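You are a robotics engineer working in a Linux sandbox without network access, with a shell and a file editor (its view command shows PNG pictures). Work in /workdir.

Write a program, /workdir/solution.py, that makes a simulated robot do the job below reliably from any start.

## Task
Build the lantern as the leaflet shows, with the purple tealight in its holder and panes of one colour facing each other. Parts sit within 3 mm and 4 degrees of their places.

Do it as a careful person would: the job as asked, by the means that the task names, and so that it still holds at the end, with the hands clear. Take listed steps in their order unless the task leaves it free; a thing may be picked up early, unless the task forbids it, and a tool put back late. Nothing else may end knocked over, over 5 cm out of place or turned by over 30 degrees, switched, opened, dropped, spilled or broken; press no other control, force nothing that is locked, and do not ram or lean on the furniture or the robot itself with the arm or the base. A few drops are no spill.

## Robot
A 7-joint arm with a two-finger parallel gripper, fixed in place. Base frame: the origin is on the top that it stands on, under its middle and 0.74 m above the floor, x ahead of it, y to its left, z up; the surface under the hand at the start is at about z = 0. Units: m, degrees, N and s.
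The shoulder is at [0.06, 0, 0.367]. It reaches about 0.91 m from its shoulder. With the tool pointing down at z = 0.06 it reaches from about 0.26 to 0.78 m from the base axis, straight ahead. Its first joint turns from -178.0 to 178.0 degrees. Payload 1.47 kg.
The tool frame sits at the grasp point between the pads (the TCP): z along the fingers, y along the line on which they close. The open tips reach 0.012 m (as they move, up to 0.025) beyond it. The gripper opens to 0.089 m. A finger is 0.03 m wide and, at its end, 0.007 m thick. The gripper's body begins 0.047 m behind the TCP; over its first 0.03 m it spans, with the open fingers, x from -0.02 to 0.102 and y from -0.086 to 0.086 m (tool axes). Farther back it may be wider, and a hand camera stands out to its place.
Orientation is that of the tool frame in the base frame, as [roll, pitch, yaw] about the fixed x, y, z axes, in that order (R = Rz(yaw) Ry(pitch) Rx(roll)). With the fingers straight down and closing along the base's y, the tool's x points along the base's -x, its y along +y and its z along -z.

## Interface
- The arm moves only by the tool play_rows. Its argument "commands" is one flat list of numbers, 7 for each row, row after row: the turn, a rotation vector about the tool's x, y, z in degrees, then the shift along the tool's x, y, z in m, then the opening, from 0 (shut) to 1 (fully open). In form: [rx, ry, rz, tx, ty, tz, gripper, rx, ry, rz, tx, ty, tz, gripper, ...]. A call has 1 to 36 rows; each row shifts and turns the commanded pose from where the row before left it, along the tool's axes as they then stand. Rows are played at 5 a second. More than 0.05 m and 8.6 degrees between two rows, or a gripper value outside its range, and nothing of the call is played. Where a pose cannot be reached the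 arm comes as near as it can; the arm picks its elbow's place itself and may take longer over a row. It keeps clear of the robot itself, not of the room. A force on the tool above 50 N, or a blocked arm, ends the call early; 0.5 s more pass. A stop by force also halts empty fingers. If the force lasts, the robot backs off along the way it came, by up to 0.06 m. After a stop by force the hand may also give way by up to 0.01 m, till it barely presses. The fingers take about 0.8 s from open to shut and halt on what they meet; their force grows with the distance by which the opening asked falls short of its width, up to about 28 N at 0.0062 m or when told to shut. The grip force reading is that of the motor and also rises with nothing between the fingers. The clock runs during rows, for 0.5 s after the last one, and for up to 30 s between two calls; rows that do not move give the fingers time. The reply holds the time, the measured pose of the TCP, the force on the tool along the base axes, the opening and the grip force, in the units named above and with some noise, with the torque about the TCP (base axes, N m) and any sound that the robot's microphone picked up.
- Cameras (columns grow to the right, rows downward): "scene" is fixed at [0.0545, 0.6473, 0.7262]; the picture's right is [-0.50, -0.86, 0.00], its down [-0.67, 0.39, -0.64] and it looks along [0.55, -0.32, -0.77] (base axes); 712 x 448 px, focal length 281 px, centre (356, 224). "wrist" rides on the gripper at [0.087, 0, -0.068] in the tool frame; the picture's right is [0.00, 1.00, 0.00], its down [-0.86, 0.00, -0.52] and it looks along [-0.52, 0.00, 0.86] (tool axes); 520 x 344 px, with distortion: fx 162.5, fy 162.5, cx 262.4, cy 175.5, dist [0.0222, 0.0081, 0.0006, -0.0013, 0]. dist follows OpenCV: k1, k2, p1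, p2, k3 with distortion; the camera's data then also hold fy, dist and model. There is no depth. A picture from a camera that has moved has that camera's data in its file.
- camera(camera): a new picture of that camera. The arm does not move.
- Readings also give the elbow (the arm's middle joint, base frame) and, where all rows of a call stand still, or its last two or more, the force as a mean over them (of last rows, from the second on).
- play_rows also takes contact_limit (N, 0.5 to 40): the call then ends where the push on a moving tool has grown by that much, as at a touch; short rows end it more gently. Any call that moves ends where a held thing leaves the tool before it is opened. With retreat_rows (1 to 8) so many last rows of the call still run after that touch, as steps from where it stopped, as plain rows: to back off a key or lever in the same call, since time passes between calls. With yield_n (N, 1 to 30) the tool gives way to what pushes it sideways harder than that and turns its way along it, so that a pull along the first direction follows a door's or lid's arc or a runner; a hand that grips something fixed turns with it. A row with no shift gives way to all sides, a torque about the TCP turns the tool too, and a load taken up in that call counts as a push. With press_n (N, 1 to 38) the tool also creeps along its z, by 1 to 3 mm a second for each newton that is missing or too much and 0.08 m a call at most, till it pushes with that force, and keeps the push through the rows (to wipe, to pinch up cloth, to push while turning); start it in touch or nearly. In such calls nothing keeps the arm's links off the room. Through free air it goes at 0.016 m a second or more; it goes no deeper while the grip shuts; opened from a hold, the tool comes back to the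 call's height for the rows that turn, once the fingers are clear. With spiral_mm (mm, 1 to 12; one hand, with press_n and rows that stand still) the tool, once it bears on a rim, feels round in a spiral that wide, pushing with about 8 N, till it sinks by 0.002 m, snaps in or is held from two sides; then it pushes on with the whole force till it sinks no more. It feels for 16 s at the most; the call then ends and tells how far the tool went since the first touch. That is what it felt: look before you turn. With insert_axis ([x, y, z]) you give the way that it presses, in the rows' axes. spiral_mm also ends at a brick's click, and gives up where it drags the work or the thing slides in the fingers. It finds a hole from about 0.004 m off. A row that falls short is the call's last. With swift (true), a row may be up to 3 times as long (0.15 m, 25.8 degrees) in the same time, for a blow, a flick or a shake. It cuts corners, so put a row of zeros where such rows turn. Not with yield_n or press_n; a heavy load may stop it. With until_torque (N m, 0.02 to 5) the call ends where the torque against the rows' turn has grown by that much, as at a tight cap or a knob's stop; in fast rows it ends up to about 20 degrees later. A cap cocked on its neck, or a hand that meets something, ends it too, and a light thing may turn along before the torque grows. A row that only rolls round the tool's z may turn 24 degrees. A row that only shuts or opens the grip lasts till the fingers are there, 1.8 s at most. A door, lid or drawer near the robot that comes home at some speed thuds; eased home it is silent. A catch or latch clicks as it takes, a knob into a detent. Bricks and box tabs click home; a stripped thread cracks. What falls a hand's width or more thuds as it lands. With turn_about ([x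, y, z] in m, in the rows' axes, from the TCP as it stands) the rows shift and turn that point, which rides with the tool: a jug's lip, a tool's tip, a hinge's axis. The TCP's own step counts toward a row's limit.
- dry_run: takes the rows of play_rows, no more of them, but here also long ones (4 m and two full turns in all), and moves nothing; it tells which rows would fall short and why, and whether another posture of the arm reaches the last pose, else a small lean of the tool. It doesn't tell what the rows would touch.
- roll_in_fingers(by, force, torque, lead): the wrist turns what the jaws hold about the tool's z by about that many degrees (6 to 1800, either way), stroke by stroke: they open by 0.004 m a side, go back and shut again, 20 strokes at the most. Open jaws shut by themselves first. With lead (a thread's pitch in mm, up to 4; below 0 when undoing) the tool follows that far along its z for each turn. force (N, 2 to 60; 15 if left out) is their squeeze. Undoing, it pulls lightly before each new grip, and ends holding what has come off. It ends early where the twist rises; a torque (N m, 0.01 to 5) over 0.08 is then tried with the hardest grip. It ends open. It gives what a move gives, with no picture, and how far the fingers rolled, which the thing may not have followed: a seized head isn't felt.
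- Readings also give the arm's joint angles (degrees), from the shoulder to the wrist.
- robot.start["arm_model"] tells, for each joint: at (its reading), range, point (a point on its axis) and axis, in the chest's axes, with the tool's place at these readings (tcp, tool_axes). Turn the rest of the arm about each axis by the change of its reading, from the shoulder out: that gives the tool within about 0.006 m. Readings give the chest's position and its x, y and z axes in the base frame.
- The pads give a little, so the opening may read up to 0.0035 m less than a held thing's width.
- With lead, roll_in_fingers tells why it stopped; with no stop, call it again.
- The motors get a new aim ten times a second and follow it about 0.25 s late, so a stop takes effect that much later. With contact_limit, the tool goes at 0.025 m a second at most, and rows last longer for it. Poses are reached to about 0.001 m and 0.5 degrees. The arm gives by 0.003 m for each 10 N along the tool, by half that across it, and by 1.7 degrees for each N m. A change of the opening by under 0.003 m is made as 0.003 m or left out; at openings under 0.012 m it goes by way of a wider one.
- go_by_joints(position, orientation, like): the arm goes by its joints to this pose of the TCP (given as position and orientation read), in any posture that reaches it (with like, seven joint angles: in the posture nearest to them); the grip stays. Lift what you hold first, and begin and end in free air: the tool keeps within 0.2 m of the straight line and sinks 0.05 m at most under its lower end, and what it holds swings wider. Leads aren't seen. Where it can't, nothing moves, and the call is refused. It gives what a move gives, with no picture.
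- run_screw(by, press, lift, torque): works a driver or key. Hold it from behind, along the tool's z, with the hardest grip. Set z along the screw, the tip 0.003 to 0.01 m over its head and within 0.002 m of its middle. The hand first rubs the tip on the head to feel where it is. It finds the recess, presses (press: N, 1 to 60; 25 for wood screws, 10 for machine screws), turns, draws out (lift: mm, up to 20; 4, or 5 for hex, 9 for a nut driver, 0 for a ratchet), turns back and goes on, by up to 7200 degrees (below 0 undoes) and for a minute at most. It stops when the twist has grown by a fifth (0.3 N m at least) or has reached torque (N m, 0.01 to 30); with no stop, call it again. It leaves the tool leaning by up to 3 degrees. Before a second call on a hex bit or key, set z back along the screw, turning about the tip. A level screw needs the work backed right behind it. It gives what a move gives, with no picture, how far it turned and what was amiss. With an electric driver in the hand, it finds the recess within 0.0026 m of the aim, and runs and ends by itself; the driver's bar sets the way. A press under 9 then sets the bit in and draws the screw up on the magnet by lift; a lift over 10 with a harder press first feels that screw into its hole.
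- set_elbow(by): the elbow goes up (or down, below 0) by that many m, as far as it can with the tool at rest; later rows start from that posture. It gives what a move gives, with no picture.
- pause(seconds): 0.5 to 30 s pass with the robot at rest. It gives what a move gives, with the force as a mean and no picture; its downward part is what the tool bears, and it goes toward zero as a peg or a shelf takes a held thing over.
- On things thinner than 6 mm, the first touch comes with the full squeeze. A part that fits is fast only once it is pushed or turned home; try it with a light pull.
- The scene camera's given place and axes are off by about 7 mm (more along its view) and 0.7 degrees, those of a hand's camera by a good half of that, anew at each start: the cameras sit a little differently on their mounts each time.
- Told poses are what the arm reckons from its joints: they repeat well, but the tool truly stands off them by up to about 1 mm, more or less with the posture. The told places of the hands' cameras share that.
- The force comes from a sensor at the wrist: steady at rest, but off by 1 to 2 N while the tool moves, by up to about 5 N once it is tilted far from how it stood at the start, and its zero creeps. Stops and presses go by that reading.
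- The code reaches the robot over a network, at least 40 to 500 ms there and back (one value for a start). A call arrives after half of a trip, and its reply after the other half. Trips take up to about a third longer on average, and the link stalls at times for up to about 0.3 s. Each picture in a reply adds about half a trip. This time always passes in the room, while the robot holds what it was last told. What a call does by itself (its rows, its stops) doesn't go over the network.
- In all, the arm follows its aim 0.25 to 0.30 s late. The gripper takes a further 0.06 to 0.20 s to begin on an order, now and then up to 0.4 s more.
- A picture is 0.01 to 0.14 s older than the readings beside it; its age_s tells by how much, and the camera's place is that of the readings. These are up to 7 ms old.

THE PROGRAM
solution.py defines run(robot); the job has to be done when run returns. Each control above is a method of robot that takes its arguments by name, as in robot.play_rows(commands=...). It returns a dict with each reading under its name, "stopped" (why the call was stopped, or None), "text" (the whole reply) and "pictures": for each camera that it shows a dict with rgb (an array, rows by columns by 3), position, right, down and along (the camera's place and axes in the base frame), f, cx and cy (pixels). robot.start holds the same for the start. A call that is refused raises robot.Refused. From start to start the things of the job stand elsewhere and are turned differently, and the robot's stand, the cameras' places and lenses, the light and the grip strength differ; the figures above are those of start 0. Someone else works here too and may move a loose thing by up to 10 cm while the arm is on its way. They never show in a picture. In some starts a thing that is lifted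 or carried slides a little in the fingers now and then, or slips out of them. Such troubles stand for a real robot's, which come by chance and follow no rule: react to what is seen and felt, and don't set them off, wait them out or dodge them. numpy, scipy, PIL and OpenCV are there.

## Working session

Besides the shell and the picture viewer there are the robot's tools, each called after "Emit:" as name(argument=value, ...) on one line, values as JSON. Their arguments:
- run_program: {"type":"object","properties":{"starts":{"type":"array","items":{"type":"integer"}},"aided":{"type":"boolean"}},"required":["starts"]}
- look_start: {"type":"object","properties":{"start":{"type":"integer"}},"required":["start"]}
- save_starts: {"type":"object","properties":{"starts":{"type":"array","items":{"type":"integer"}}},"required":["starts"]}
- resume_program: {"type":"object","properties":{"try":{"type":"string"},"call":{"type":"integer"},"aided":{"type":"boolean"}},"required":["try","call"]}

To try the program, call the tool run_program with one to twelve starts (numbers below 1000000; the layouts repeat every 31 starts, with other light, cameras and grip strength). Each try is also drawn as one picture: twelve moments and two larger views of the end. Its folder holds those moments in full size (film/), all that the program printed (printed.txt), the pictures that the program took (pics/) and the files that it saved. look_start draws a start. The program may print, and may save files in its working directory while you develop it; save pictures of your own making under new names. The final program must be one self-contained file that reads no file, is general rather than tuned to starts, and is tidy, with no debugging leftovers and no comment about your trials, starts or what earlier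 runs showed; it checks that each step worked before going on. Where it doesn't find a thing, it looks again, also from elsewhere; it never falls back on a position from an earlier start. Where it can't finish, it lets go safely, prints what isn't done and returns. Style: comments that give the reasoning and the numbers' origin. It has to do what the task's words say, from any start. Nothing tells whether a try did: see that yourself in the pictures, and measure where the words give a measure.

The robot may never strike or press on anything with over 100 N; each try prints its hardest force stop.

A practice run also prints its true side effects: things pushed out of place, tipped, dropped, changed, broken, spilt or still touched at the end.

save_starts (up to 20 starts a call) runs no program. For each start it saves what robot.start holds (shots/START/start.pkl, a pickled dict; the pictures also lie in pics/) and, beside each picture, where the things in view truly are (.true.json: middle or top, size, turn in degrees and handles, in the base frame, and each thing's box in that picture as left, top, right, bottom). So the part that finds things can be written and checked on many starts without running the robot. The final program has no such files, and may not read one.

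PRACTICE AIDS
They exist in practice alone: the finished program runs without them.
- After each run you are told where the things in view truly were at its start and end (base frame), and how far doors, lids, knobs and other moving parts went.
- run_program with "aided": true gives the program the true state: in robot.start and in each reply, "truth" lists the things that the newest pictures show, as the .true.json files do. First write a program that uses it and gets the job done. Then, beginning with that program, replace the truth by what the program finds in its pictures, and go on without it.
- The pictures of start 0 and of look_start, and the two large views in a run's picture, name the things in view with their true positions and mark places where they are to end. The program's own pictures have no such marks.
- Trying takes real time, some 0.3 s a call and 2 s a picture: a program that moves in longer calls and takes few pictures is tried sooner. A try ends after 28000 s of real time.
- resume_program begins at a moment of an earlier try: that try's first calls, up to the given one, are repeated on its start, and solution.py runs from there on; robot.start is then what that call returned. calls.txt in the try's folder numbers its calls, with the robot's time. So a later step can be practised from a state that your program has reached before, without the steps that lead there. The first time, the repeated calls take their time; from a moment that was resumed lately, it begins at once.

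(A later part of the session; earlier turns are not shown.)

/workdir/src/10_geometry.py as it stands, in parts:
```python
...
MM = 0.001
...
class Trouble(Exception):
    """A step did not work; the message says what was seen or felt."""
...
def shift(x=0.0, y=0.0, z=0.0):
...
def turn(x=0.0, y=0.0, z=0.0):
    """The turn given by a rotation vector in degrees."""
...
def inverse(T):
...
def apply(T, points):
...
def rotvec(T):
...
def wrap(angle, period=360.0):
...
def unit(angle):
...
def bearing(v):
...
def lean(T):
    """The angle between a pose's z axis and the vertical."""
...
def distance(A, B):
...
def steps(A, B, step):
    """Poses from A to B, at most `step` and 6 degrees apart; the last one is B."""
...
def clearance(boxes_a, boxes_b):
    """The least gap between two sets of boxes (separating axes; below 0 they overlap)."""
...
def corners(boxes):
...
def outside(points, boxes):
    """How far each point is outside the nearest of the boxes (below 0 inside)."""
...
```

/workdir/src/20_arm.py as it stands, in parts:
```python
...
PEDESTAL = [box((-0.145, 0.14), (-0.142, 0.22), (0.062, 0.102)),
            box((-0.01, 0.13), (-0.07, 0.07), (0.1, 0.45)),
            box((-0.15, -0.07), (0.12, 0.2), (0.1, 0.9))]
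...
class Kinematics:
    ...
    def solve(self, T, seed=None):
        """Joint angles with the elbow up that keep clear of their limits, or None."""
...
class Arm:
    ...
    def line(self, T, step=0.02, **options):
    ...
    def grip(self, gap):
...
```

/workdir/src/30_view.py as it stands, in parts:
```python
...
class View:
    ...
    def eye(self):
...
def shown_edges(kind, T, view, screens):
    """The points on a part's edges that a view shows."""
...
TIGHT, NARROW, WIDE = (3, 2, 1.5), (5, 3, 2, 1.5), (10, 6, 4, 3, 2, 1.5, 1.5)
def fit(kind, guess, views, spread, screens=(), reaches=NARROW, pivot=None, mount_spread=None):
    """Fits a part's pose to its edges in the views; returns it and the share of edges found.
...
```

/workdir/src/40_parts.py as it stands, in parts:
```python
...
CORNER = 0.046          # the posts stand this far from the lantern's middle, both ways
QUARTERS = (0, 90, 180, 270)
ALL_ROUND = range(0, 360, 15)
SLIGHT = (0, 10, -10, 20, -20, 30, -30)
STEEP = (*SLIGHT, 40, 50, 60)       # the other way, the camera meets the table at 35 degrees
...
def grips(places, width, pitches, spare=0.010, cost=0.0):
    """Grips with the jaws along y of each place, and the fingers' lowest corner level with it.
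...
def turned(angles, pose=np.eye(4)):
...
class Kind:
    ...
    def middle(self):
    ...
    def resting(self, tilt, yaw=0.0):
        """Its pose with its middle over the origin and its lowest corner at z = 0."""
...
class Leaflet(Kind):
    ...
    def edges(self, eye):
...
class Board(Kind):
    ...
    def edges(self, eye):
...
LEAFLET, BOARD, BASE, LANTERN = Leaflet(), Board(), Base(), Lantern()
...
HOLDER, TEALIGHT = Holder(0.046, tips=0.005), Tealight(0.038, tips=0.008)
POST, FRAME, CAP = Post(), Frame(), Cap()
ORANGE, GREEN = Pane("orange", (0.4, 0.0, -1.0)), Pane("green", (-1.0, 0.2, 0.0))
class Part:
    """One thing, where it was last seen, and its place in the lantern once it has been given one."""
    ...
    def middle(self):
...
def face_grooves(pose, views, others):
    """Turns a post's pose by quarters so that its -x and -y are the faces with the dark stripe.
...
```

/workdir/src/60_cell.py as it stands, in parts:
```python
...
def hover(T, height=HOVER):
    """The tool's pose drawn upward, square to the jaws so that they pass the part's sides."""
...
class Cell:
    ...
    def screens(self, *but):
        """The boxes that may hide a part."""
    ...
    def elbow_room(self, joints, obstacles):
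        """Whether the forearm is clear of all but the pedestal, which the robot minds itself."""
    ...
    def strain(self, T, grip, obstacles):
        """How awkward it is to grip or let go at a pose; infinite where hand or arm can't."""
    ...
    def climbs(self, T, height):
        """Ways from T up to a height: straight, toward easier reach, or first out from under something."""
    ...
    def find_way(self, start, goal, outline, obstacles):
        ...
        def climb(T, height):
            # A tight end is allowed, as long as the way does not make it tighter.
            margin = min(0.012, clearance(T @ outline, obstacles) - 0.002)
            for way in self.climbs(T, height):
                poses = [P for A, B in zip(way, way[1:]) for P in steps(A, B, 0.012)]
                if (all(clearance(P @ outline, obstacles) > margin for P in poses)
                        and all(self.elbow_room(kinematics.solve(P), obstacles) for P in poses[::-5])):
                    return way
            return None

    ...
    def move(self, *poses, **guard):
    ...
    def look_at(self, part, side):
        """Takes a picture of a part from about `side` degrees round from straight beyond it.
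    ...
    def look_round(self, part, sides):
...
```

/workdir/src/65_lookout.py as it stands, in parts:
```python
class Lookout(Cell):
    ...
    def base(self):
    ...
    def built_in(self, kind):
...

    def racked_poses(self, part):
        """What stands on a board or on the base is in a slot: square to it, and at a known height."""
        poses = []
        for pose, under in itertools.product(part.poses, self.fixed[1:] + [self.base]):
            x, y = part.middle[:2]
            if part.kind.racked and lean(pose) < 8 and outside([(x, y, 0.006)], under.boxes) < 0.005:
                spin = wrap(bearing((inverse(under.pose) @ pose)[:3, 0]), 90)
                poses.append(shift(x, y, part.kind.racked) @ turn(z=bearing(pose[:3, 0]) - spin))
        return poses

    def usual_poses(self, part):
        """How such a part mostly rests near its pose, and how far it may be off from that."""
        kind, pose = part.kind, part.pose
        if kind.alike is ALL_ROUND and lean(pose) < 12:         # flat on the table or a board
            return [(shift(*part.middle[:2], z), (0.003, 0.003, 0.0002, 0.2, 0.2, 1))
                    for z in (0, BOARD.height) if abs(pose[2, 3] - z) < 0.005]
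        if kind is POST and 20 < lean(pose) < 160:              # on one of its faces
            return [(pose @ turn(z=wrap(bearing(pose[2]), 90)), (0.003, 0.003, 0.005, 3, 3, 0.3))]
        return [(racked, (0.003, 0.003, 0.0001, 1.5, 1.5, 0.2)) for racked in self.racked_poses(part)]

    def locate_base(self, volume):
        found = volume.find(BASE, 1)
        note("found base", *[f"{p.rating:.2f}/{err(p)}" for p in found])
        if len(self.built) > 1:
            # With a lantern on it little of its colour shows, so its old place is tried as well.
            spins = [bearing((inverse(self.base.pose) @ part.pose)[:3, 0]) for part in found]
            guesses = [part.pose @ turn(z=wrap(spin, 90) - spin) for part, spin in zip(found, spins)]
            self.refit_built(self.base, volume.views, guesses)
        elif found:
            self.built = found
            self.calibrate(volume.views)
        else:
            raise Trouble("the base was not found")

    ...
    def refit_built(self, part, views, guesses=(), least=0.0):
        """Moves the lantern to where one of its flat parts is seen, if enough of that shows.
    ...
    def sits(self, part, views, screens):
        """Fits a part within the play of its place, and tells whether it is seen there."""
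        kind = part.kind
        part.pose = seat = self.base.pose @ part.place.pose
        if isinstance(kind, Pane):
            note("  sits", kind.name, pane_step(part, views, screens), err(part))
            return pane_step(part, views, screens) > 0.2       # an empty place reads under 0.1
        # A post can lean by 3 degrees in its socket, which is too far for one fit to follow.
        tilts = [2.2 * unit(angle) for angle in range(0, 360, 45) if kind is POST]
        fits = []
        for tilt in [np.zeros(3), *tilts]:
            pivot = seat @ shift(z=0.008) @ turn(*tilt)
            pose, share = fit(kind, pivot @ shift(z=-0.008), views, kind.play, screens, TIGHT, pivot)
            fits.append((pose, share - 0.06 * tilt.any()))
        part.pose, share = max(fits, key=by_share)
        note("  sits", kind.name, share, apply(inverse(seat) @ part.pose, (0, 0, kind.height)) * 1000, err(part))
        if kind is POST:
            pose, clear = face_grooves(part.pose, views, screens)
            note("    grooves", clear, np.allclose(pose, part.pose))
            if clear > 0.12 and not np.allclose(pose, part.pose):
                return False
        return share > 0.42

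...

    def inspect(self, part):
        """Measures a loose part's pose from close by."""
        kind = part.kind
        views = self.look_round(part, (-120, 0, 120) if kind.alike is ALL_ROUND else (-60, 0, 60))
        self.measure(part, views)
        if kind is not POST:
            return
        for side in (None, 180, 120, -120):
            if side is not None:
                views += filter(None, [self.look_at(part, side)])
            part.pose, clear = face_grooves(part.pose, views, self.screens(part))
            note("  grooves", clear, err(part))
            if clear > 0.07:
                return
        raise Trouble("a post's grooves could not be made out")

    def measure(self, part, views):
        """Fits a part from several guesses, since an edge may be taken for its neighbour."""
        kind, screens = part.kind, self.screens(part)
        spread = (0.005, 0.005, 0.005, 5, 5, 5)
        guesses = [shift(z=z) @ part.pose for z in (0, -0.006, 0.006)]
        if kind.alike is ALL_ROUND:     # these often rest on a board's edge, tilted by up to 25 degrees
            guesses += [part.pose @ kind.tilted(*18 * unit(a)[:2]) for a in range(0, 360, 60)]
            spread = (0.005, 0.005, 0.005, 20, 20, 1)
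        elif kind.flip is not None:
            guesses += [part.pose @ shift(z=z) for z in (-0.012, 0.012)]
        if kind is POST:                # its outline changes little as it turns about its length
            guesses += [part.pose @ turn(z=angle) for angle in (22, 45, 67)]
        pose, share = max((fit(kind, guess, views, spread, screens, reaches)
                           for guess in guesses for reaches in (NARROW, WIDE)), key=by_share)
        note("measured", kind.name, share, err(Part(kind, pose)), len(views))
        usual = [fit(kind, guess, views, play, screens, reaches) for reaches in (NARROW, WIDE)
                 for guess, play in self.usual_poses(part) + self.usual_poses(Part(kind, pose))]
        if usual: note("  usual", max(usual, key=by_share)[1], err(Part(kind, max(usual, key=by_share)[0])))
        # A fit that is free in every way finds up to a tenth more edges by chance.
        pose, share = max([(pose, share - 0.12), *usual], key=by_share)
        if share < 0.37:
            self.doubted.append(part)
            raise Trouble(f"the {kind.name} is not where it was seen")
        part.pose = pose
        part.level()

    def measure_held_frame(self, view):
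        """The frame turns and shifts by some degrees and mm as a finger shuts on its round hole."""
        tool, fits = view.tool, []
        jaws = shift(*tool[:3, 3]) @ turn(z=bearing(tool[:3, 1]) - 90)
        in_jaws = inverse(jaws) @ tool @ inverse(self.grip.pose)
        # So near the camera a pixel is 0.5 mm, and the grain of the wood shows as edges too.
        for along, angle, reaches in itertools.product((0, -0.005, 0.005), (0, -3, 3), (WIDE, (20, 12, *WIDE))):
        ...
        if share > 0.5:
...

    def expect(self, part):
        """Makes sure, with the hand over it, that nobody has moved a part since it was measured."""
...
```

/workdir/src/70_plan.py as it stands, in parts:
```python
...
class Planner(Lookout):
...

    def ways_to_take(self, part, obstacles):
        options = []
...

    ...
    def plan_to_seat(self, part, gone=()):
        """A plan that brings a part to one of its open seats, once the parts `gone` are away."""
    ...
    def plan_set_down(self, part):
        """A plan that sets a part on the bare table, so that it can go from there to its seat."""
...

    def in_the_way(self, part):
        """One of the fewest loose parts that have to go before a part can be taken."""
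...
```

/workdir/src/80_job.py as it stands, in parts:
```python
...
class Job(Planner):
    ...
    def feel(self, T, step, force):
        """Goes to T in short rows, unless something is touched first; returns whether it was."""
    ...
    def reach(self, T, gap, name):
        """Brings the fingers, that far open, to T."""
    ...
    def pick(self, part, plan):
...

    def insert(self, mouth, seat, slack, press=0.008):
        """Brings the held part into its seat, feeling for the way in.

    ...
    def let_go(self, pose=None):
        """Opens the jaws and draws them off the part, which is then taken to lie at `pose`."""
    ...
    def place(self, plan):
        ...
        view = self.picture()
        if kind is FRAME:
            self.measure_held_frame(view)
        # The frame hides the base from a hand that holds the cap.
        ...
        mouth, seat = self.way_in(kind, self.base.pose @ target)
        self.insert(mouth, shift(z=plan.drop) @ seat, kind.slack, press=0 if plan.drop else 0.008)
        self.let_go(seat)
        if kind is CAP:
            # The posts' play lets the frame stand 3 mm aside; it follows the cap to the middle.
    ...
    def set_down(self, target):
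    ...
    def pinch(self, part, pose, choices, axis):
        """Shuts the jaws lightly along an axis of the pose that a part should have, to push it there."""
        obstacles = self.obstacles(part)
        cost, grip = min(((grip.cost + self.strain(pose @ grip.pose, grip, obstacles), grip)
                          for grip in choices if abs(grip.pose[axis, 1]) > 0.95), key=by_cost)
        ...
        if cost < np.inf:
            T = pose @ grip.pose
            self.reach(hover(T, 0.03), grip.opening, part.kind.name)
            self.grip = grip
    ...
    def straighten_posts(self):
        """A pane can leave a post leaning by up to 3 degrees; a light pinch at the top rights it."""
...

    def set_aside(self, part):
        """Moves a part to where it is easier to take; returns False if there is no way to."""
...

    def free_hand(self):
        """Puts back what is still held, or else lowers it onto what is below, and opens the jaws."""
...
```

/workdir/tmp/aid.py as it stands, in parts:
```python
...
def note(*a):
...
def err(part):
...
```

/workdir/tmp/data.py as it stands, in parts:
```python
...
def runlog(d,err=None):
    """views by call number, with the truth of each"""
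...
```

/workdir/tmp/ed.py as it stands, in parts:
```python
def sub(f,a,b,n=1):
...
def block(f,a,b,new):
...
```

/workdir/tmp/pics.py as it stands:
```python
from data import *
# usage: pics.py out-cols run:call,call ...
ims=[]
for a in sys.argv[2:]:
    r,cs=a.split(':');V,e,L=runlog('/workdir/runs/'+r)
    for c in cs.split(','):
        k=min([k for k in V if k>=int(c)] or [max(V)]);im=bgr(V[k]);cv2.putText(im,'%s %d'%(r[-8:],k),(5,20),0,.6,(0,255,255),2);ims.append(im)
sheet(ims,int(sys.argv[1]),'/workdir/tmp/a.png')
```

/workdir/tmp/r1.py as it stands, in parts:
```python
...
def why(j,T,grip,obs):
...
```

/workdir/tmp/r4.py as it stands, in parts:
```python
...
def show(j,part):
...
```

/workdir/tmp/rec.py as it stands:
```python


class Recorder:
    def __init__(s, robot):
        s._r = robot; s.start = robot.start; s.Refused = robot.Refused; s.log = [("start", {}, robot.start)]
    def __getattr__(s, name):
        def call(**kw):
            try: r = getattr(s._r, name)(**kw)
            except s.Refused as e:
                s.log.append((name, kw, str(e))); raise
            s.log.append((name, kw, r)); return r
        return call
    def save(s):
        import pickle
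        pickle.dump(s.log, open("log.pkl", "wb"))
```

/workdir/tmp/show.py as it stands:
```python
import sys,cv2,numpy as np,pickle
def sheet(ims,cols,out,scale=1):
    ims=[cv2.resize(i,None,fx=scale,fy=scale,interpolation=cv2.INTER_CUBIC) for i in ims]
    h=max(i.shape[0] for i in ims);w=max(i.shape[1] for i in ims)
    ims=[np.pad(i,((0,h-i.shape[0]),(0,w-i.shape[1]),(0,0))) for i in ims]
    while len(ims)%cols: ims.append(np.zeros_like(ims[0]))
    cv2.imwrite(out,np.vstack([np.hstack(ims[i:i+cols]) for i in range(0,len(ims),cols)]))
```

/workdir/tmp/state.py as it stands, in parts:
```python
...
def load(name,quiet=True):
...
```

```bash
cd /workdir/tmp; awk '$2>555 && $2<680' ../runs/021_start32/calls.txt | grep -n camera | cut -c1-60 | head; sed -n 338,384p ../runs/021_start32/calls.txt | cut -c1-60 | awk 'NR%4==1'; cat data.py | head -n 40; ls ../runs/021_start32/pics | head -n 5; ls ../runs/021_start32/pics | wc -l
```

```text
26:364 585.8 s camera
28:366 588.1 s camera
30:368 590.7 s camera
32:370 592.4 s camera
35:373 597.3 s camera
37:375 599.6 s camera
39:377 601.3 s camera
41:379 603.6 s camera
45:383 639.0 s camera
47:385 642.9 s camera
338 554.3 s play_rows
342 557.7 s play_rows
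346 561.9 s play_rows
350 567.7 s go_by_joints
354 572.1 s play_rows
358 577.2 s play_rows
362 583.3 s go_by_joints
366 588.1 s camera
370 592.4 s camera
374 599.5 s go_by_joints
378 603.6 s go_by_joints
382 638.9 s go_by_joints
import sys;sys.path.insert(0,'/workdir/tmp')
import pickle,glob,os
def load_src(*names):
    g={}
    fs=sorted(glob.glob('/workdir/src/*.py'))
    for f in fs: exec(compile(open(f).read(),f,'exec'),g)
    return g
globals().update(load_src())
from show import sheet
np.set_printoptions(precision=2,suppress=True,linewidth=170)
def tool_of(r):
    T=shift(*r['position']);T[:3,:3]=Rotation.from_euler('xyz',r['orientation'],degrees=True).as_matrix();return T
def dataset(d):
    L=pickle.load(open(d+'/log.pkl','rb'));tags=dict((i,t) for t,i in L[-1][1]);truth=L[-1][2]
    err=np.zeros(6);V={}
    for i,(n,kw,r) in enumerate(L[:-1]):
        if 'position' in r: last=r
        if i in tags: V.setdefault(tags[i],[]).append(View(r['pictures']['wrist'],tool_of(last),last['finger_gap'],err))
    return V,truth,err,L
DS=sorted(glob.glob('/workdir/runs/008_*')+glob.glob('/workdir/runs/009_*'),key=lambda s:int(s.split('start')[1]))
def bgr(v): return v.rgb[:,:,::-1].astype(np.uint8).copy()
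KIND={'lantern base':BASE,'candle holder':HOLDER,'purple tealight':TEALIGHT,'corner post':POST,'top frame':FRAME,'chimney cap':CAP,'orange pane':ORANGE,'green pane':GREEN}
def tpose(t):
    k=KIND[t['name']];return shift(*t['centre'])@turn(z=t['yaw'])@shift(z=-k.height/2)
def tboxes(truth,skip=None): return [tpose(t)@b for t in truth if t['name'] in KIND and t is not skip and 'pane' not in t['name'] for b in KIND[t['name']].boxes]
def calib(V,truth):
    t=[t for t in truth if t['name']=='lantern base'][0]
    return fit(BASE,tpose(t),V['base'],[.01,.01,.0002,.05,.05,5],tboxes(truth,t),(10,6,4,3,2,1.5,1.5),None,[.003,.003,.007]+[.4]*3)
def crop(v,k,T,half=40,z=4,draw=True,others=()):
    c=v.project(apply(T,[0,0,k.height/2]));M=np.array([[z,0,z*(half-c[0])],[0,z,z*(half-c[1])]],float)
    im=cv2.warpAffine(bgr(v),M,(int(2*half*z),)*2,flags=cv2.INTER_CUBIC)
    if draw:
        rows=k.edges(apply(inverse(T),v.eye));rows=rows[v.sees(apply(T,rows[:,:3]),others)]
        for p in v.project(apply(T,rows[:,:3])): cv2.circle(im,tuple(np.round((M@[*p,1])*16).astype(int)),16,(255,255,0),-1,cv2.LINE_AA,4)
    return im
def runlog(d,err=None):
    """views by call number, with the truth of each"""
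    L=pickle.load(open(d+'/log.pkl','rb'));err=np.zeros(6) if err is None else err;V={}
    for i,(n,kw,r) in enumerate(L):
        if isinstance(r,str): continue
000_scene.json
000_scene.png
000_wrist.json
000_wrist.png
005_wrist.json
812
```

View /workdir/runs/021_start32/film/04_592s.png

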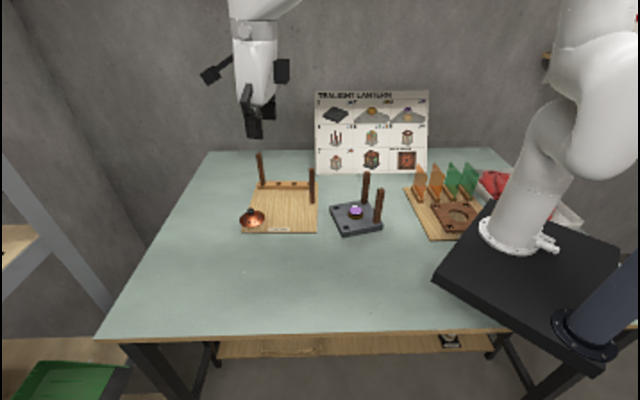

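```bash
cd /workdir/tmp; python pics.py 2 021_start32:549,564,641,643
```

```text
(no output)
```

View /workdir/tmp/a.png

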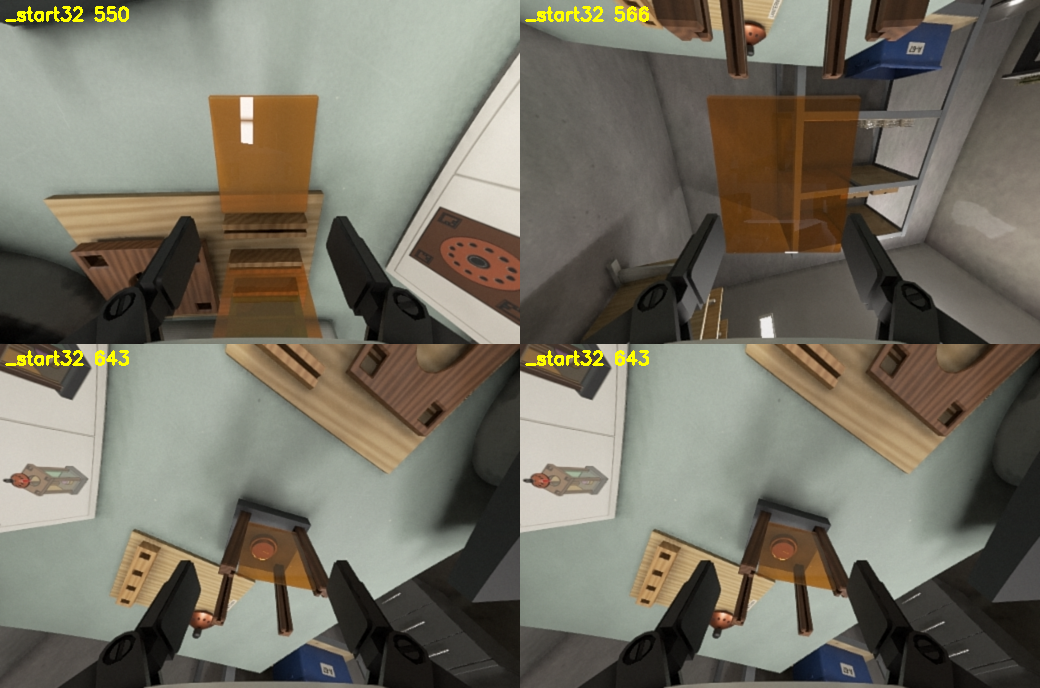

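```bash
cd /workdir/tmp; sed -n 40,60p data.py; cat aid.py | head -n 60; cat replay.py
```

```text
        if isinstance(r,str): continue
        if 'position' in r: last=r
        if n=='camera' and 'wrist' in r['pictures']:
            V[i]=View(r['pictures']['wrist'],tool_of(last),last['finger_gap'],err);V[i].truth=r.get('truth',[]);V[i].joints=np.array(last['joint angles'])
    return V,err,L
def named(v,n): return [t for t in v.truth if t['name'].endswith(n)]
def surveys():
    out=[]
    for d in sorted(glob.glob('/workdir/runs/00[89]_*')+glob.glob('/workdir/runs/01[12]_*')):
        L=pickle.load(open(d+'/log.pkl','rb'));err=np.zeros(6);vs=[];truth={}
        for n,kw,r in L:
            if not isinstance(r,dict): continue
            if 'position' in r: last=r
            if n=='camera':
                vs.append(View(r['pictures']['wrist'],tool_of(last),last['finger_gap'],err))
            for t in r.get('truth',[]):
                if 'size' in t: truth[(t['name'],tuple(t['centre']))]=t
            if len(vs)==3: break
        out.append((os.path.basename(d),vs,list(truth.values())))
    return out
def survey_of(d,first=0,n=8):

NOTES=[]
def note(*a):
    f=lambda v: ('%.2f'%v if isinstance(v,float) else '['+' '.join('%.1f'%x for x in np.ravel(v))+']' if isinstance(v,(np.ndarray,list)) else str(v))
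    NOTES.append('%d '%(len(REC.log)-1)+' '.join(f(v) for v in a))
KINDS={'lantern base':BASE,'candle holder':HOLDER,'purple tealight':TEALIGHT,'corner post':POST,'top frame':FRAME,'chimney cap':CAP,'orange pane':ORANGE,'green pane':GREEN,'post board':BOARD,'pane board':BOARD,'lantern leaflet':LEAFLET}
def err(part):
    if not hasattr(REC,'log'): return ''
    """estimate less the truth, from the newest pictures that show the part"""
    best=None;n=0
    for name,kw,r in REC.log[::-1]:
        if name!='camera': continue
        n+=1
        for t in r.get('truth',[]):
            if KINDS.get(t['name']) is part.kind and t.get('size'):
                d=(part.middle-t['centre'])*1000
                if best is None or np.linalg.norm(d)<np.linalg.norm(best[0])-1: best=d,t
        if n>=8 or (best and np.linalg.norm(best[0])<20): break
    if not best: return '<L%.0f>'%lean(part.pose)
    d,t=best
    return '<%.0f %.0f %.0f L%.0f/%d%s>'%(*(d.round()+0),lean(part.pose),t['tilt'],' y%.1f'%wrap(bearing(part.pose[:3,0])-t['yaw'],360 if part.kind is POST else 90) if part.kind.alike is not ALL_ROUND and lean(part.pose)<20 else '')
_run=run
def run(robot):
    global REC
    import traceback,time
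    REC=Recorder(robot)
    try: _run(REC)
    except Exception as e:
        note(traceback.format_exc()[-900:]);print(NOTES[-1])
    finally:
        note('cpu',time.process_time());REC.save();open('notes.txt','w').write('\n'.join(NOTES)+'\n')
"""replays a log through the dev build that made it, up to call N, and keeps the job's state"""
import sys,pickle,importlib.util,numpy as np
class Stop(BaseException): pass
class Fake:
    class Refused(Exception): pass
    def __init__(s,L,n): s.L=L;s.i=0;s.n=n;s.start=L[0][2];s.log=L[:1]
    def __getattr__(s,name):
        if name.startswith('_'): raise AttributeError(name)
        def call(**kw):
            s.i+=1
            if s.i>s.n: raise Stop
            n,k,r=s.L[s.i];assert n==name,(s.i,n,name);s.log=s.L[:s.i+1]
            if isinstance(r,str): raise s.Refused(r)
            return r
        return call
def plain(o,memo):
    """state without class references, so that newer code can load it"""
    return o
if __name__=='__main__':
    run,n=sys.argv[1],int(sys.argv[2])
    spec=importlib.util.spec_from_file_location('sol','/workdir/old/sol_%s.py'%run[:3]);S=importlib.util.module_from_spec(spec);sys.modules['sol']=S;spec.loader.exec_module(S)
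    L=pickle.load(open('/workdir/runs/%s/log.pkl'%run,'rb'));r=Fake(L,n);S.REC=r
    job=S.Job(r)
    try: job.build()
    except Stop: pass
    P=lambda ps:[(p.kind.name,p.pose,job.places.index(p.place) if p.place else None) for p in ps]
    pickle.dump(dict(start=r.start,reading=job.arm.reading,aim=job.arm.aim,table=job.table,mount=job.mount_error,racks=job.racks,spots=job.spots,heaps=getattr(job,"heaps",[]),fixed=P(job.fixed),loose=P(job.loose),built=P(job.built)),open('/workdir/tmp/state_%s_%d.pkl'%(run,n),'wb'))
    print('\n'.join(S.NOTES[-3:]))
```

```bash
cd /workdir; ls; ls old | tail -n 8; cat mk.sh; cat tmp/ed.py
```

```text
lib0.py
mk.sh
old
pics
runs
shots
solution.py
src
start0
tmp
70_job_draft.py
sol_020.py
sol_021.py
src_018
src_020
src_ctx2
#!/bin/sh
cd /workdir && cat src/*.py tmp/rec.py "$@" tmp/aid.py > solution.py && python -c "import solution"
def sub(f,a,b,n=1):
    f='/workdir/src/'+f if not f.startswith('/') else f
    s=open(f).read();assert s.count(a)>=1,(f,a);open(f,'w').write(s.replace(a,b) if n==0 else s.replace(a,b,n))
def block(f,a,b,new):
    f='/workdir/src/'+f
    s=open(f).read();i=s.index(a);j=s.index(b,i+1) if b else len(s);open(f,'w').write(s[:i]+new+s[j:])
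```

```bash
cd /workdir/tmp; export OMP_NUM_THREADS=1; cat > h1.py <<'E'
from data import *
import sys
V,e,L=runlog('/workdir/runs/021_start32')
s=pickle.load(open('state_021_start37_573.pkl','rb'))
N=open('/workdir/runs/021_start32/notes.txt').read().split('\n')
cal=[l for l in N if 'calibrated' in l][-1];print(cal)
import re
a=[float(x) for x in re.findall(r'-?\d+\.\d',cal)[:6]];e[:]=np.r_[np.array(a[:3])/1000,a[3:]]
for k in V:
  v=V[k]
  if k in (566,) or (1310<k<1345):
    print(k,'gap',v.hand.shape,[ (t['name'],np.array(t['centre'])*1000,t['tilt'],t['yaw']) for t in v.truth if 'orange' in t['name']])
    best=[]
    for g in ORANGE.grips:
        if g.width>.05:
            P=v.tool@inverse(g.pose)
            if lean(P)<3:
                pose,sh=fit(ORANGE,P,[v],(.003,.001,.003,3,3,3),(),WIDE)
                best.append((sh,g,P,pose))
    if best:
        sh,g,P,pose=max(best,key=by_cost);d=inverse(P)@pose
        print('grip',g.pose[:3,3]*1000,'share',sh,'foot moved',d[:3,3]*1000,'turn',rotvec(d),'middle',apply(pose,(0,0,.0525))*1000,'lean',lean(pose))
E
python h1.py
```

```text
125 calibrated [-0.5 -3.2 0.4] [0.2 0.0 0.1] 0.98 <0 0 0 L0/0 y0.0>
566 gap (12, 4, 4) [('orange pane', array([396.,  69., 217.]), 176, 149.0), ('orange pane', array([ 302., -162.,   62.]), 2, -43.0)]
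grip [ 0.   14.89 84.73] share 0.7790697674418605 foot moved [ 0.03 -4.81 -0.64] turn [-3.02 -0.2  -0.63] middle [394.71  69.22 216.48] lean 3.1293480475643856
1315 gap (12, 4, 4) [('orange pane', array([368.,   8.,  16.]), 77, 164.0), ('orange pane', array([409., 108.,  44.]), 90, 2.0)]
1338 gap (12, 4, 4) [('orange pane', array([440., 147., 217.]), 1, -31.0), ('orange pane', array([406., 105.,  44.]), 90, 11.0)]
grip [-0.  7. 70.] share 0.7471264367816092 foot moved [-0.54  1.57 -0.34] turn [ 1.38  0.1  -0.68] middle [440.57 147.15 217.36] lean 1.2871138511512668
```

```bash
cd /workdir/tmp; export OMP_NUM_THREADS=1; cat > h2.py <<'E'
from data import *
import re
def held(kind,grip,view):
    tool,fits=view.tool,[]
    jaws = shift(*tool[:3, 3]) @ turn(z=bearing(tool[:3, 1]) - 90)
    in_jaws = inverse(jaws) @ tool @ inverse(grip.pose)
    for along,(pitch,angle),reaches in itertools.product((0,-.005,.005),((0,0),(0,-3),(0,3),(-5,0),(5,0)),(WIDE,(20,12,*WIDE))):
        pivot=jaws@shift(along)@turn(0,pitch,angle)
        fits.append(fit(kind,pivot@in_jaws,[view],(0.004,0.001,0.002,1,2,3),(),reaches,pivot))
    return fits
for d in sorted(glob.glob('/workdir/runs/019_*')+glob.glob('/workdir/runs/02[01]_*')):
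    if not os.path.exists(d+'/notes.txt'): continue
    N=open(d+'/notes.txt').read().split('\n');todo=[];cal=None;pk=None
    for l in N:
        if 'calibrated' in l: cal=[float(x) for x in re.findall(r'-?\d+\.\d',l)[:6]]
        m=re.match(r'(\d+) pick (post|\w+ pane) tool lean (\S+) in part (\S+)',l)
        if ' pick ' in l: pk=m if m and float(m[4])>29 else None
        if 'SETBACK' in l: pk=None
        if pk and ' try ' in l: todo.append((int(l.split()[0]),pk,cal,l));pk=None
    if not todo: continue
    V,e,L=runlog(d)
    for n,m,cal,l in todo:
        e[:]=np.r_[np.array(cal[:3])/1000,cal[3:]];k=max(k for k in V if k<n);v=V[k]
        if k<int(m[1])+8: continue
        kind={'post':POST,'orange pane':ORANGE,'green pane':GREEN}[m[2]]
        ts=[t for t in v.truth if t['name'].endswith(m[2]) and t['centre'][2]>.1]
        if not ts: print(d[-12:],k,'no truth');continue
        c=np.array(ts[0]['centre'])
        gs=[g for g in kind.grips if abs(180-lean(g.pose)-float(m[4]))<1 and lean(v.tool@inverse(g.pose))<3]
        g=min(gs,key=lambda g:np.linalg.norm(apply(v.tool@inverse(g.pose),(0,0,kind.middle))-c));P=v.tool@inverse(g.pose)
        fits=held(kind,g,v);pose,sh=max(fits,key=by_share)
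        f=lambda T:(np.round((apply(T,(0,0,kind.middle))-c)*1000,1),round(lean(T),1))
        print(d[-11:],k,m[2],m[4],'prior',*f(P),'fit',*f(pose),'share %.2f'%sh,'first %.2f'%fits[0][1],*f(fits[0][0]),'true tilt',ts[0]['tilt'],'n',len(shown_edges(kind,P,v,())),l.split('height')[1][:7])
E
python h2.py
```

```text
/019_start5 540 green pane 30.00 prior [ 0.2  0.  -0. ] 0.3 fit [ 3.2  9.4 -1. ] 1.9 share 0.47 first 0.29 [ 2.2  5.4 -0.4] 2.3 true tilt 0 n 74  0.39 [
020_start10 277 post 30.00 prior [-0.2 -0.  -0. ] 0.1 fit [ 0.1  1.4 -0.5] 5.5 share 0.89 first 0.83 [-0.8  0.1 -0.9] 0.5 true tilt 1 n 100  0.38 [
020_start11 251 post 30.00 prior [-0.5  0.   0.5] 0.0 fit [-2.3  0.3  0.5] 1.6 share 0.72 first 0.64 [1.1 0.3 0.1] 1.7 true tilt 0 n 100  -0.16 
020_start14 323 post 30.00 prior [0.2 0.2 0.7] 0.2 fit [-0.2  0.  -0.2] 0.5 share 0.89 first 0.82 [ 0.3 -0.6 -0.2] 0.7 true tilt 0 n 91  0.80 [
021_start32 566 orange pane 80.00 prior [-2.5 -1.5  0.2] 0.1 fit [-1.3  0.4 -0.4] 3.1 share 0.79 first 0.77 [-1.2  0.3 -0.5] 3.1 true tilt 176 n 86  65.12 
021_start32 1338 orange pane 90.00 prior [ 0.8 -0.3  0.7] 0.1 fit [0.5 0.2 0.4] 1.3 share 0.76 first 0.71 [0.6 0.1 0.3] 1.3 true tilt 1 n 92  0.32 [
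021_start33 1541 orange pane 60.00 prior [-0.3 -1.1  0.9] 0.0 fit [0.6 0.1 0.2] 0.6 share 0.62 first 0.58 [0.7 0.  0.2] 0.6 true tilt 179 n 86  0.76 [
021_start33 1741 green pane 90.00 prior [-2.6  1.7  0.6] 0.3 fit [0.1 0.6 0.4] 0.3 share 0.84 first 0.80 [0.2 0.7 0.4] 0.3 true tilt 180 n 92  64.38 
```

```bash
cd /workdir; cp -r src old/src_021; cd tmp; cat > e22.py <<'E'
from ed import *
# climb
sub('60_cell.py','''            for way in self.climbs(T, height):
                poses = [P for A, B in zip(way, way[1:]) for P in steps(A, B, 0.012)]
                if (all(clearance(P @ outline, obstacles) > margin for P in poses)
                        and all(self.elbow_room(kinematics.solve(P), obstacles) for P in poses[::-5])):
''','''            awkward = kinematics.solve(T) is None       # as the arm may stand at the start
            for way in self.climbs(T, height):
                poses = [P for A, B in zip(way, way[1:]) for P in steps(A, B, 0.012)]
                samples = poses[-1:] if awkward else poses[::-5]
                if (all(clearance(P @ outline, obstacles) > margin for P in poses)
                        and all(self.elbow_room(kinematics.solve(P), obstacles) for P in samples)):
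''')
# racked / usual poses
block('65_lookout.py','    def racked_poses(','    def locate_base(','''    def racked_poses(self, part):
        """What stands on a board, or in a socket, is square to that and at a known height."""
        x, y = part.middle[:2]
        unders = [board for board in self.fixed[1:] if outside([(x, y, 0.006)], board.boxes) < 0.005]
        in_base = np.abs(apply(inverse(self.base.pose), part.middle)[:2])
        if part.kind is POST and np.linalg.norm(in_base - CORNER) < 0.008:
            unders = [self.base]
        poses = []
        for pose, under in itertools.product(part.poses, unders):
            if part.kind.racked and lean(pose) < 8:
                spin = wrap(bearing((inverse(under.pose) @ pose)[:3, 0]), 90)
                poses.append(shift(x, y, part.kind.racked) @ turn(z=bearing(pose[:3, 0]) - spin))
        return poses

    def usual_poses(self, part):
        """How such a part mostly rests near its pose, and how far it may be off from that."""
        kind, pose = part.kind, part.pose
        levels = [shift(*part.middle[:2], z) for z in (0, BOARD.height)]
        usual = [(racked, (0.003, 0.003, 0.0001, 1.5, 1.5, 0.2)) for racked in self.racked_poses(part)]
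        if kind.alike is ALL_ROUND and lean(pose) < 12:         # flat on the table or a board
            usual += [(T, (0.003, 0.003, 0.0002, 0.2, 0.2, 1)) for T in levels if distance(T, pose) < 0.005]
        if kind is POST and 20 < lean(pose) < 160:              # on one of its faces
            usual += [(pose @ turn(z=wrap(bearing(pose[2]), 90)), (0.003, 0.003, 0.005, 3, 3, 0.3))]
        if kind.flip is not None and 80 < lean(pose) < 100 and part.middle[2] < 0.025:      # lying flat
            flat = kind.resting(90, bearing(pose[:3, 2]) + 90)
            usual += [(T @ flat, (0.003, 0.0002, 0.005, 0.2, 3, 0.2)) for T in levels]
        return usual

''')
block('65_lookout.py','''        if kind is POST:
            pose, clear = face_grooves(part.pose, views, screens)''','    def inspect(','''        if kind is not POST:
            return share > 0.42
        # Half of a post's edges are found or more; in an empty socket, up to 0.4 by chance.
        if part in self.built:
            return share > 0.4
        pose, clear = face_grooves(part.pose, views, screens)
        note("    grooves", clear, np.allclose(pose, part.pose))
        return share > 0.5 and (clear < 0.12 or np.allclose(pose, part.pose))

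    def check_lantern(self, stagger=0):
        """Measures where the lantern stands and how its posts lean, and sees what has gone in."""
        room = Part(LANTERN if self.built_in(TEALIGHT) else BASE, self.base.pose)
        views = self.look_round(room, (stagger - 120, stagger, stagger + 120))
        self.refit_built(self.base, views)
        for place in list(self.unsure):
            part = Part(place.kind, self.base.pose @ place.pose, place)
            itself = [other for other in self.loose
                      if other.kind is part.kind and np.linalg.norm(other.middle - part.middle) < 0.02]
            if self.sits(part, views, self.screens(*itself)):
                self.loose = [other for other in self.loose if other not in itself]
                self.built.append(part)
                self.unsure.remove(place)
                self.stuck = 0
        for post in self.built_in(POST):
            # Once panes are in, they hold the posts and hide many of their edges.
            if not self.sits(post, views, self.screens(post)) and self.built[-1].kind is POST:
                self.built.remove(post)
                self.loose.append(post)
                self.unsure.append(post.place)

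''')
block('65_lookout.py','    def inspect(','    def measure(','''    def inspect(self, part):
        """Measures a loose part's pose from close by; False if a post's grooves don't show."""
        kind = part.kind
        views = self.look_round(part, (-120, 0, 120) if kind.alike is ALL_ROUND else (-60, 0, 60))
        self.measure(part, views)
        if kind is not POST:
            return True
        for side in (None, 180, 120, -120):
            if side is not None:
                views += filter(None, [self.look_at(part, side)])
            part.pose, clear = face_grooves(part.pose, views, self.screens(part))
            note("  grooves", clear, err(part))
            if clear > 0.07:
                return True
        return False

''')
block('65_lookout.py','    def measure_held_frame(','    def expect(','''    def measure_held(self, view):
        """Held by its round hole or by thin edges, a part turns and shifts by some degrees and mm."""
        kind, tool, fits = self.held.kind, view.tool, []
        jaws = shift(*tool[:3, 3]) @ turn(z=bearing(tool[:3, 1]) - 90)
        in_jaws = inverse(jaws) @ tool @ inverse(self.grip.pose)
        # So near the camera a pixel is 0.5 mm, and the grain of the wood shows as edges too.
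        twists = [turn(z=a) if kind is FRAME else turn(y=2 * a) for a in (0, -3, 3)]
        for along, twist, reaches in itertools.product((0, -0.005, 0.005), twists, (WIDE, (20, 12, *WIDE))):
            pivot = jaws @ shift(along) @ twist
            fits.append(fit(kind, pivot @ in_jaws, [view], (0.004, 0.001, 0.002, 1, 2, 3), (), reaches, pivot))
        pose, share = max(fits, key=by_share)
        note("  held", (pose - tool @ inverse(self.grip.pose))[:3, 3] * 1000, rotvec(pose @ self.grip.pose @ inverse(tool)), share, err(Part(kind, pose)))
        if share > 0.5:
            self.grip = self.grip._replace(pose=inverse(pose) @ tool)

''')
# planning
block('70_plan.py','    def in_the_way(',None,'''    def plan_drag(self, part):
        """Where to press the shut fingertips on a lying post or pane, and the shift that frees it."""
        kind, obstacles, axis = part.kind, self.obstacles(part), bearing(part.pose[:3, 2])
        if kind.flip is None or not 60 < lean(part.pose) < 120:
            return None
        half = np.ptp(corners(kind.boxes)[:, 1]) / 2
        touches = [grip for z, heading in itertools.product(np.linspace(0.01, kind.height - 0.01, 7), QUARTERS)
                   for grip in grips([shift(*apply(part.pose, (0, 0, z)) + (0, 0, half + MM)) @ turn(z=axis + heading)],
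                                     0.0, SLIGHT, spare=0.0, cost=50 * abs(z - kind.middle))]
        touches = sorted(((grip.cost + self.strain(grip.pose, grip, obstacles), grip) for grip in touches), key=by_cost)
        raised, options = shift(z=0.004) @ part.boxes, []       # clear of what it lies on
        walls = np.delete(obstacles, len(PEDESTAL), 0)
        for length, angle in itertools.product((0.025, 0.05, 0.09, 0.13), range(0, 360, 30)):
            way = [shift(*share * length * unit(axis + angle)) for share in np.linspace(0, 1, 7)]
            gaps = [clearance(step @ raised, [*walls, *self.heaps]) for step in way]
            if min(gaps) > min(gaps[0], 0.0) - MM and gaps[-1] > 0.002:
                options.append((length - 4 * gaps[-1], way))
        for _, way in sorted(options, key=by_cost)[:12]:
            clear = (grip for cost, grip in touches if cost < np.inf
                     and all(self.strain(step @ grip.pose, grip, obstacles) < np.inf for step in way[2::2]))
            touch = next(clear, None)
            if touch and self.ways_to_take(Part(kind, way[-1] @ part.pose), obstacles):
                return touch.pose, way[-1]
        return None

    def in_the_way(self, part):
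        """One of the fewest loose parts that have to go before a part can be taken, or None."""
        apart = {other: min(np.linalg.norm(other.middle - end.middle) for end in (part, self.base))
                 for other in self.loose if other is not part}
        near = [other for other in sorted(apart, key=apart.get)[:4] if apart[other] < 0.16]
        groups = (group for size in (1, 2, 3) for group in itertools.combinations(near, size))
        return next((group[0] for group in groups if self.plan_to_seat(part, group)), None)


''')
# job
sub('80_job.py','def insert(self, mouth, seat, slack, press=0.008):','def insert(self, mouth, seat, slack, press=0.02):')
sub('80_job.py','press=0 if plan.drop else 0.008)\n        self.let_go(seat)\n','''press=0 if plan.drop else 0.02)
        self.let_go(seat)
        if plan.drop:
            self.push_home(part, plan.drop)
''')
sub('80_job.py','''        if kind is FRAME:
            self.measure_held_frame(view)''','''        if kind is FRAME or self.grip.width > 0.08:
            self.measure_held(view)''')
block('80_job.py','    def set_aside(','    def free_hand(','''    def push_home(self, pane, height):
        """Follows a pane down its grooves with the shut fingertips, in case it has stuck on the way."""
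        obstacles = self.obstacles(pane)
        choices = grips(turned(QUARTERS, shift(z=pane.kind.height)), 0.0, SLIGHT, spare=0.0)
        cost, grip = min(((grip.cost + self.strain(pane.pose @ grip.pose, grip, obstacles), grip)
                          for grip in choices), key=by_cost)
        if cost < np.inf:
            T = pane.pose @ grip.pose
            self.reach(hover(T, height + 0.015), 0.0, pane.kind.name)
            self.feel(T, 0.003, 6)
            note("  pushed home", (self.arm.pose - T)[2, 3] * 1000)
            self.move(hover(self.arm.aim))

    def set_aside(self, part):
        """Moves a part to where it is easier to take; returns False if there is no way to."""
        plan = self.plan_set_down(part)
        if plan:
            self.pick(part, plan)
            self.set_down(plan.target)
        return bool(plan)

    def clear_round(self, part):
        other = self.in_the_way(part)
        if other:
            self.inspect(other)
        return other and self.set_aside(other)

    def drag(self, part):
        """Draws a fallen part away from what it lies against; the pads grip better than the table."""
        plan = self.plan_drag(part)
        if plan:
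            arm, (T, step) = self.arm, plan
            note("drag", part.kind.name, "lean", 180 - lean(T), step[:3, 3] * 1000)
            self.reach(hover(T), 0.0, part.kind.name)
            if self.feel(shift(z=-0.008) @ T, 0.002, 4):
                arm.line(step @ arm.aim, step=0.003, press_n=5)
                note("  dragged", (arm.pose - step @ T)[:3, 3] * 1000, arm.reading["force"], arm.reading["stopped"])
                arm.aim, part.pose = arm.pose, step @ part.pose
            self.move(hover(arm.aim))
        return bool(plan)

    def choose(self, parts):
        """One of the parts and a plan to seat it. While none has one, things are moved to get one."""
        for _ in range(6):
            for part in parts:
                plan = self.inspect(part) and self.plan_to_seat(part)
                if plan:
                    return part, plan
            if not any(move(part) for move in (self.set_aside, self.drag, self.clear_round) for part in parts):
                break
        raise Trouble(f"there is no way to bring a {parts[0].kind.name} to its place")

    def build_in(self, kind):
        """Brings one part of a step to its place, and sees that it sits there."""
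        # The nearest first, since it may lie on the lantern; another if that keeps failing.
        parts = sorted((part for part in self.loose if type(part.kind) is type(kind)),
                       key=lambda part: np.linalg.norm(part.middle - self.base.middle))
        if not parts:
            raise Trouble(f"one {kind.name} was not found")
        if kind is FRAME or isinstance(kind, Pane):
            self.straighten_posts()
        first = self.stuck // 2 % len(parts)
        part, plan = self.choose(parts[first:] + parts[:first])
        self.pick(part, plan)
        self.place(plan)
        self.check_lantern()
        if self.unsure:
            raise Trouble(f"the {self.unsure[0].kind.name} is not seen in its place")

''')
E
python e22.py; export OMP_NUM_THREADS=1; cat > r5.py <<'E'
from r4 import *
for n in ('021_start37_573','021_start37_341','021_start31_654','020_start9_770','020_start9_274'):
    j=load(n)
    for part in [p for p in j.loose if 20<lean(p.pose)<160]:
        if n=='021_start37_341': part.pose=j.usual_poses(part)[-2][0]
        t0=time.time();r=j.plan_drag(part)
        print(n,'in leaflet frame',[apply(inverse(j.fixed[0].pose)@part.pose,(0,0,z))*1000 for z in (0,.13)],None if r is None else ('lean %.0f'%(180-lean(r[0])),apply(inverse(part.pose),r[0][:3,3])[2],apply(inverse(j.fixed[0].pose),r[0][:3,3]),j.fixed[0].pose[:3,:3].T@r[1][:3,3]),'%.0fs'%(time.time()-t0))
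        if r: part.pose=r[1]@part.pose;show(j,part)
E
python r5.py
```

```text
344 254 64
021_start37_573 in leaflet frame [array([-174.29,  -93.99,    3.99]), array([-304.26,  -92.14,    6.08])] ('lean 0', np.float64(0.06552551254974498), array([-0.24, -0.09,  0.04]), array([-0.08,  0.05,  0.  ])) 1s
down lean 6/90 cost 2.0 open 0.036000000000000004 drop 0.0 2s
021_start37_341 in leaflet frame [array([-303.02,  -93.63,    3.  ]), array([-173.02,  -94.01,    2.69])] ('lean 0', np.float64(0.08333333333333337), array([-0.22, -0.09,  0.04]), array([-0.08,  0.05,  0.  ])) 1s
seat lean 10/100 cost 3.0 open 0.036000000000000004 drop 0.0 1s
021_start31_654 in leaflet frame [array([-67.11, -79.9 ,   3.34]), array([-196.94,  -86.45,    3.44])] ('lean 0', np.float64(0.06500008269037894), array([-0.13, -0.08,  0.04]), array([-0.01, -0.02, -0.  ])) 1s
down lean 0/90 cost 2.0 open 0.024 drop 0.0 2s
021_start31_654 in leaflet frame [array([-188.9 ,   82.47,    8.91]), array([-235.02,  -39.03,    5.61])] None 0s
020_start9_770 in leaflet frame [array([-240.4 ,  -89.39,    3.63]), array([-111.37, -105.23,    3.44])] ('lean 0', np.float64(0.06499999642178428), array([-0.18, -0.1 ,  0.04]), array([-0.02,  0.  ,  0.  ])) 1s
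seat lean 10/80 cost 5.0 open 0.024 drop 0.0 1s
020_start9_274 in leaflet frame [array([-240.63,  -86.82,    3.9 ]), array([-111.58, -102.56,    4.07])] ('lean 0', np.float64(0.0650708935536729), array([-0.18, -0.09,  0.04]), array([ 0.02, -0.  , -0.  ])) 1s
seat lean 10/80 cost 3.0 open 0.024 drop 0.0 0s
```

```bash
cd /workdir/tmp; export OMP_NUM_THREADS=1; cat > r6.py <<'E'
from r4 import *
j=load('021_start31_654');part=[p for p in j.loose if 20<lean(p.pose)<160][1];kind=POST;obstacles=j.obstacles(part);axis=bearing(part.pose[:3,2]);half=.008
print(part.pose)
for z in (.12,.125):
  for h in QUARTERS:
    for g,p in zip(grips([shift(*apply(part.pose, (0, 0, z)) + (0, 0, half + MM)) @ turn(z=axis + h)],0.0, STEEP, spare=0.0),STEEP):
        if z==.12 and p in (0,30,-30,50): print(z,h,p,why(j,g.pose,g,obstacles),j.strain(g.pose,g,obstacles))
print(clearance(shift(z=.004)@part.boxes,np.delete(obstacles,3,0)),clearance(part.boxes,j.heaps))
E
python r6.py
```

```text
344 254 64
[[-0.94  0.05 -0.35  0.82]
 [-0.35  0.04  0.94 -0.08]
 [ 0.06  1.   -0.02  0.01]
 [ 0.    0.    0.    1.  ]]
0.12 0 0 f1.3(19) b-14.5(19) ikNone inf
0.12 0 30 f-5.6(19) b-51.4(19) ikNone inf
0.12 0 -30 f0.8(19) b2.9(19) ikTrue inf
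0.12 0 50 f-6.1(19) b-115.0(4) ikNone inf
0.12 90 0 f0.2(19) b-20.5(19) ikNone inf
0.12 90 30 f-2.4(19) b1.0(19) ikNone inf
0.12 90 -30 f-15.6(19) b-35.2(19) ikTrue inf
0.12 90 50 f1.2(19) b-7.2(4) ikNone inf
0.12 180 0 f1.3(19) b-34.7(19) ikNone inf
0.12 180 30 f0.8(19) b-22.2(19) ikTrue inf
0.12 180 -30 f-5.6(19) b-51.4(19) ikNone inf
0.12 180 50 f4.2(19) b16.6(19) ikTrue 5.244941786687754
0.12 270 0 f0.2(19) b-20.5(19) ikNone inf
0.12 270 30 f-15.6(19) b-35.2(19) ikTrue inf
0.12 270 -30 f-2.4(19) b8.1(19) ikNone inf
0.12 270 50 f-19.2(19) b-36.7(19) ikTrue inf
0.02067195854033163 -0.010030287001693707
```

```bash
cd /workdir/tmp; export OMP_NUM_THREADS=1; cat > e23.py <<'E'
from ed import *
block('70_plan.py','        half = np.ptp(','        raised, options','''        half, touches = np.ptp(corners(kind.boxes)[:, 1]) / 2, []
        for z in np.linspace(0.008, kind.height - 0.008, 7):
            top = shift(*apply(part.pose, (0, 0, z)) + (0, 0, half + MM)) @ turn(z=axis)
            # Pressed far from its middle, a part swings round as it is drawn.
            touches += grips([top @ way for way in turned(QUARTERS)], 0.0, STEEP, 0.0, 50 * abs(z - kind.middle))
        touches = self.rated(np.eye(4), touches, obstacles)
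''')
sub('70_plan.py','''            clear = (grip for cost, grip in touches if cost < np.inf
                     and all(self.strain(step @ grip.pose, grip, obstacles) < np.inf for step in way[2::2]))
''','''            clear = (grip for grip in touches
                     if all(self.strain(step @ grip.pose, grip, obstacles) < np.inf for step in way[2::2]))
''')
sub('70_plan.py','''    def ways_to_take(self''','''    def rated(self, pose, choices, obstacles):
        """Those of the grips that hand and arm can make at a pose, the easiest first."""
        options = [(grip.cost + self.strain(pose @ grip.pose, grip, obstacles), grip) for grip in choices]
        return [grip for cost, grip in sorted(options, key=by_cost) if cost < np.inf]

    def ways_to_take(self''')
block('80_job.py','''        obstacles = self.obstacles(part)
        cost, grip = min(((grip.cost + self.strain(pose @''','''            T = pose @ grip.pose
            self.reach(hover(T, 0.03)''','''        choices = [grip for grip in choices if abs(grip.pose[axis, 1]) > 0.95]
        for grip in self.rated(pose, choices, self.obstacles(part))[:1]:
            note("pinch", part.kind.name, axis)
''')
block('80_job.py','''        obstacles = self.obstacles(pane)
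''','''            T = pane.pose @ grip.pose''','''        choices = grips(turned(QUARTERS, shift(z=pane.kind.height)), 0.0, SLIGHT, spare=0.0)
        for grip in self.rated(pane.pose, choices, self.obstacles(pane))[:1]:
''')
sub('80_job.py','step=0.003, press_n=5)','step=0.003, press_n=5, insert_axis=(-T[2, :3]).tolist())')
E
python e23.py; python r5.py | cut -c1-260; python lint.py
```

```text
344 254 64
021_start37_573 in leaflet frame [array([-174.29,  -93.99,    3.99]), array([-304.26,  -92.14,    6.08])] ('lean 0', np.float64(0.06552551254974498), array([-0.24, -0.09,  0.04]), array([-0.08,  0.05,  0.  ])) 1s
down lean 6/90 cost 2.0 open 0.036000000000000004 drop 0.0 2s
021_start37_341 in leaflet frame [array([-303.02,  -93.63,    3.  ]), array([-173.02,  -94.01,    2.69])] ('lean 0', np.float64(0.08400000000000002), array([-0.22, -0.09,  0.04]), array([-0.08,  0.05,  0.  ])) 1s
seat lean 10/100 cost 3.0 open 0.036000000000000004 drop 0.0 1s
021_start31_654 in leaflet frame [array([-67.11, -79.9 ,   3.34]), array([-196.94,  -86.45,    3.44])] ('lean 0', np.float64(0.06500008269037894), array([-0.13, -0.08,  0.04]), array([-0.01, -0.02, -0.  ])) 1s
down lean 0/90 cost 2.0 open 0.024 drop 0.0 2s
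021_start31_654 in leaflet frame [array([-188.9 ,   82.47,    8.91]), array([-235.02,  -39.03,    5.61])] ('lean 30', np.float64(0.12213137405734695), array([-0.23, -0.03,  0.04]), array([-0.03, -0.08, -0.  ])) 1s
NONE 31s
020_start9_770 in leaflet frame [array([-240.4 ,  -89.39,    3.63]), array([-111.37, -105.23,    3.44])] ('lean 0', np.float64(0.06499999642178428), array([-0.18, -0.1 ,  0.04]), array([-0.02,  0.  ,  0.  ])) 1s
seat lean 10/80 cost 5.0 open 0.024 drop 0.0 1s
020_start9_274 in leaflet frame [array([-240.63,  -86.82,    3.9 ]), array([-111.58, -102.56,    4.07])] ('lean 0', np.float64(0.0650708935536729), array([-0.18, -0.09,  0.04]), array([ 0.02, -0.  , -0.  ])) 1s
seat lean 10/80 cost 3.0 open 0.024 drop 0.0 0sTraceback (most recent call last):
  File "/workdir/tmp/lint.py", line 2, in <module>
    src=open(sys.argv[1]).read();t=ast.parse(src)
             ~~~~~~~~^^^
IndexError: list index out of range
```

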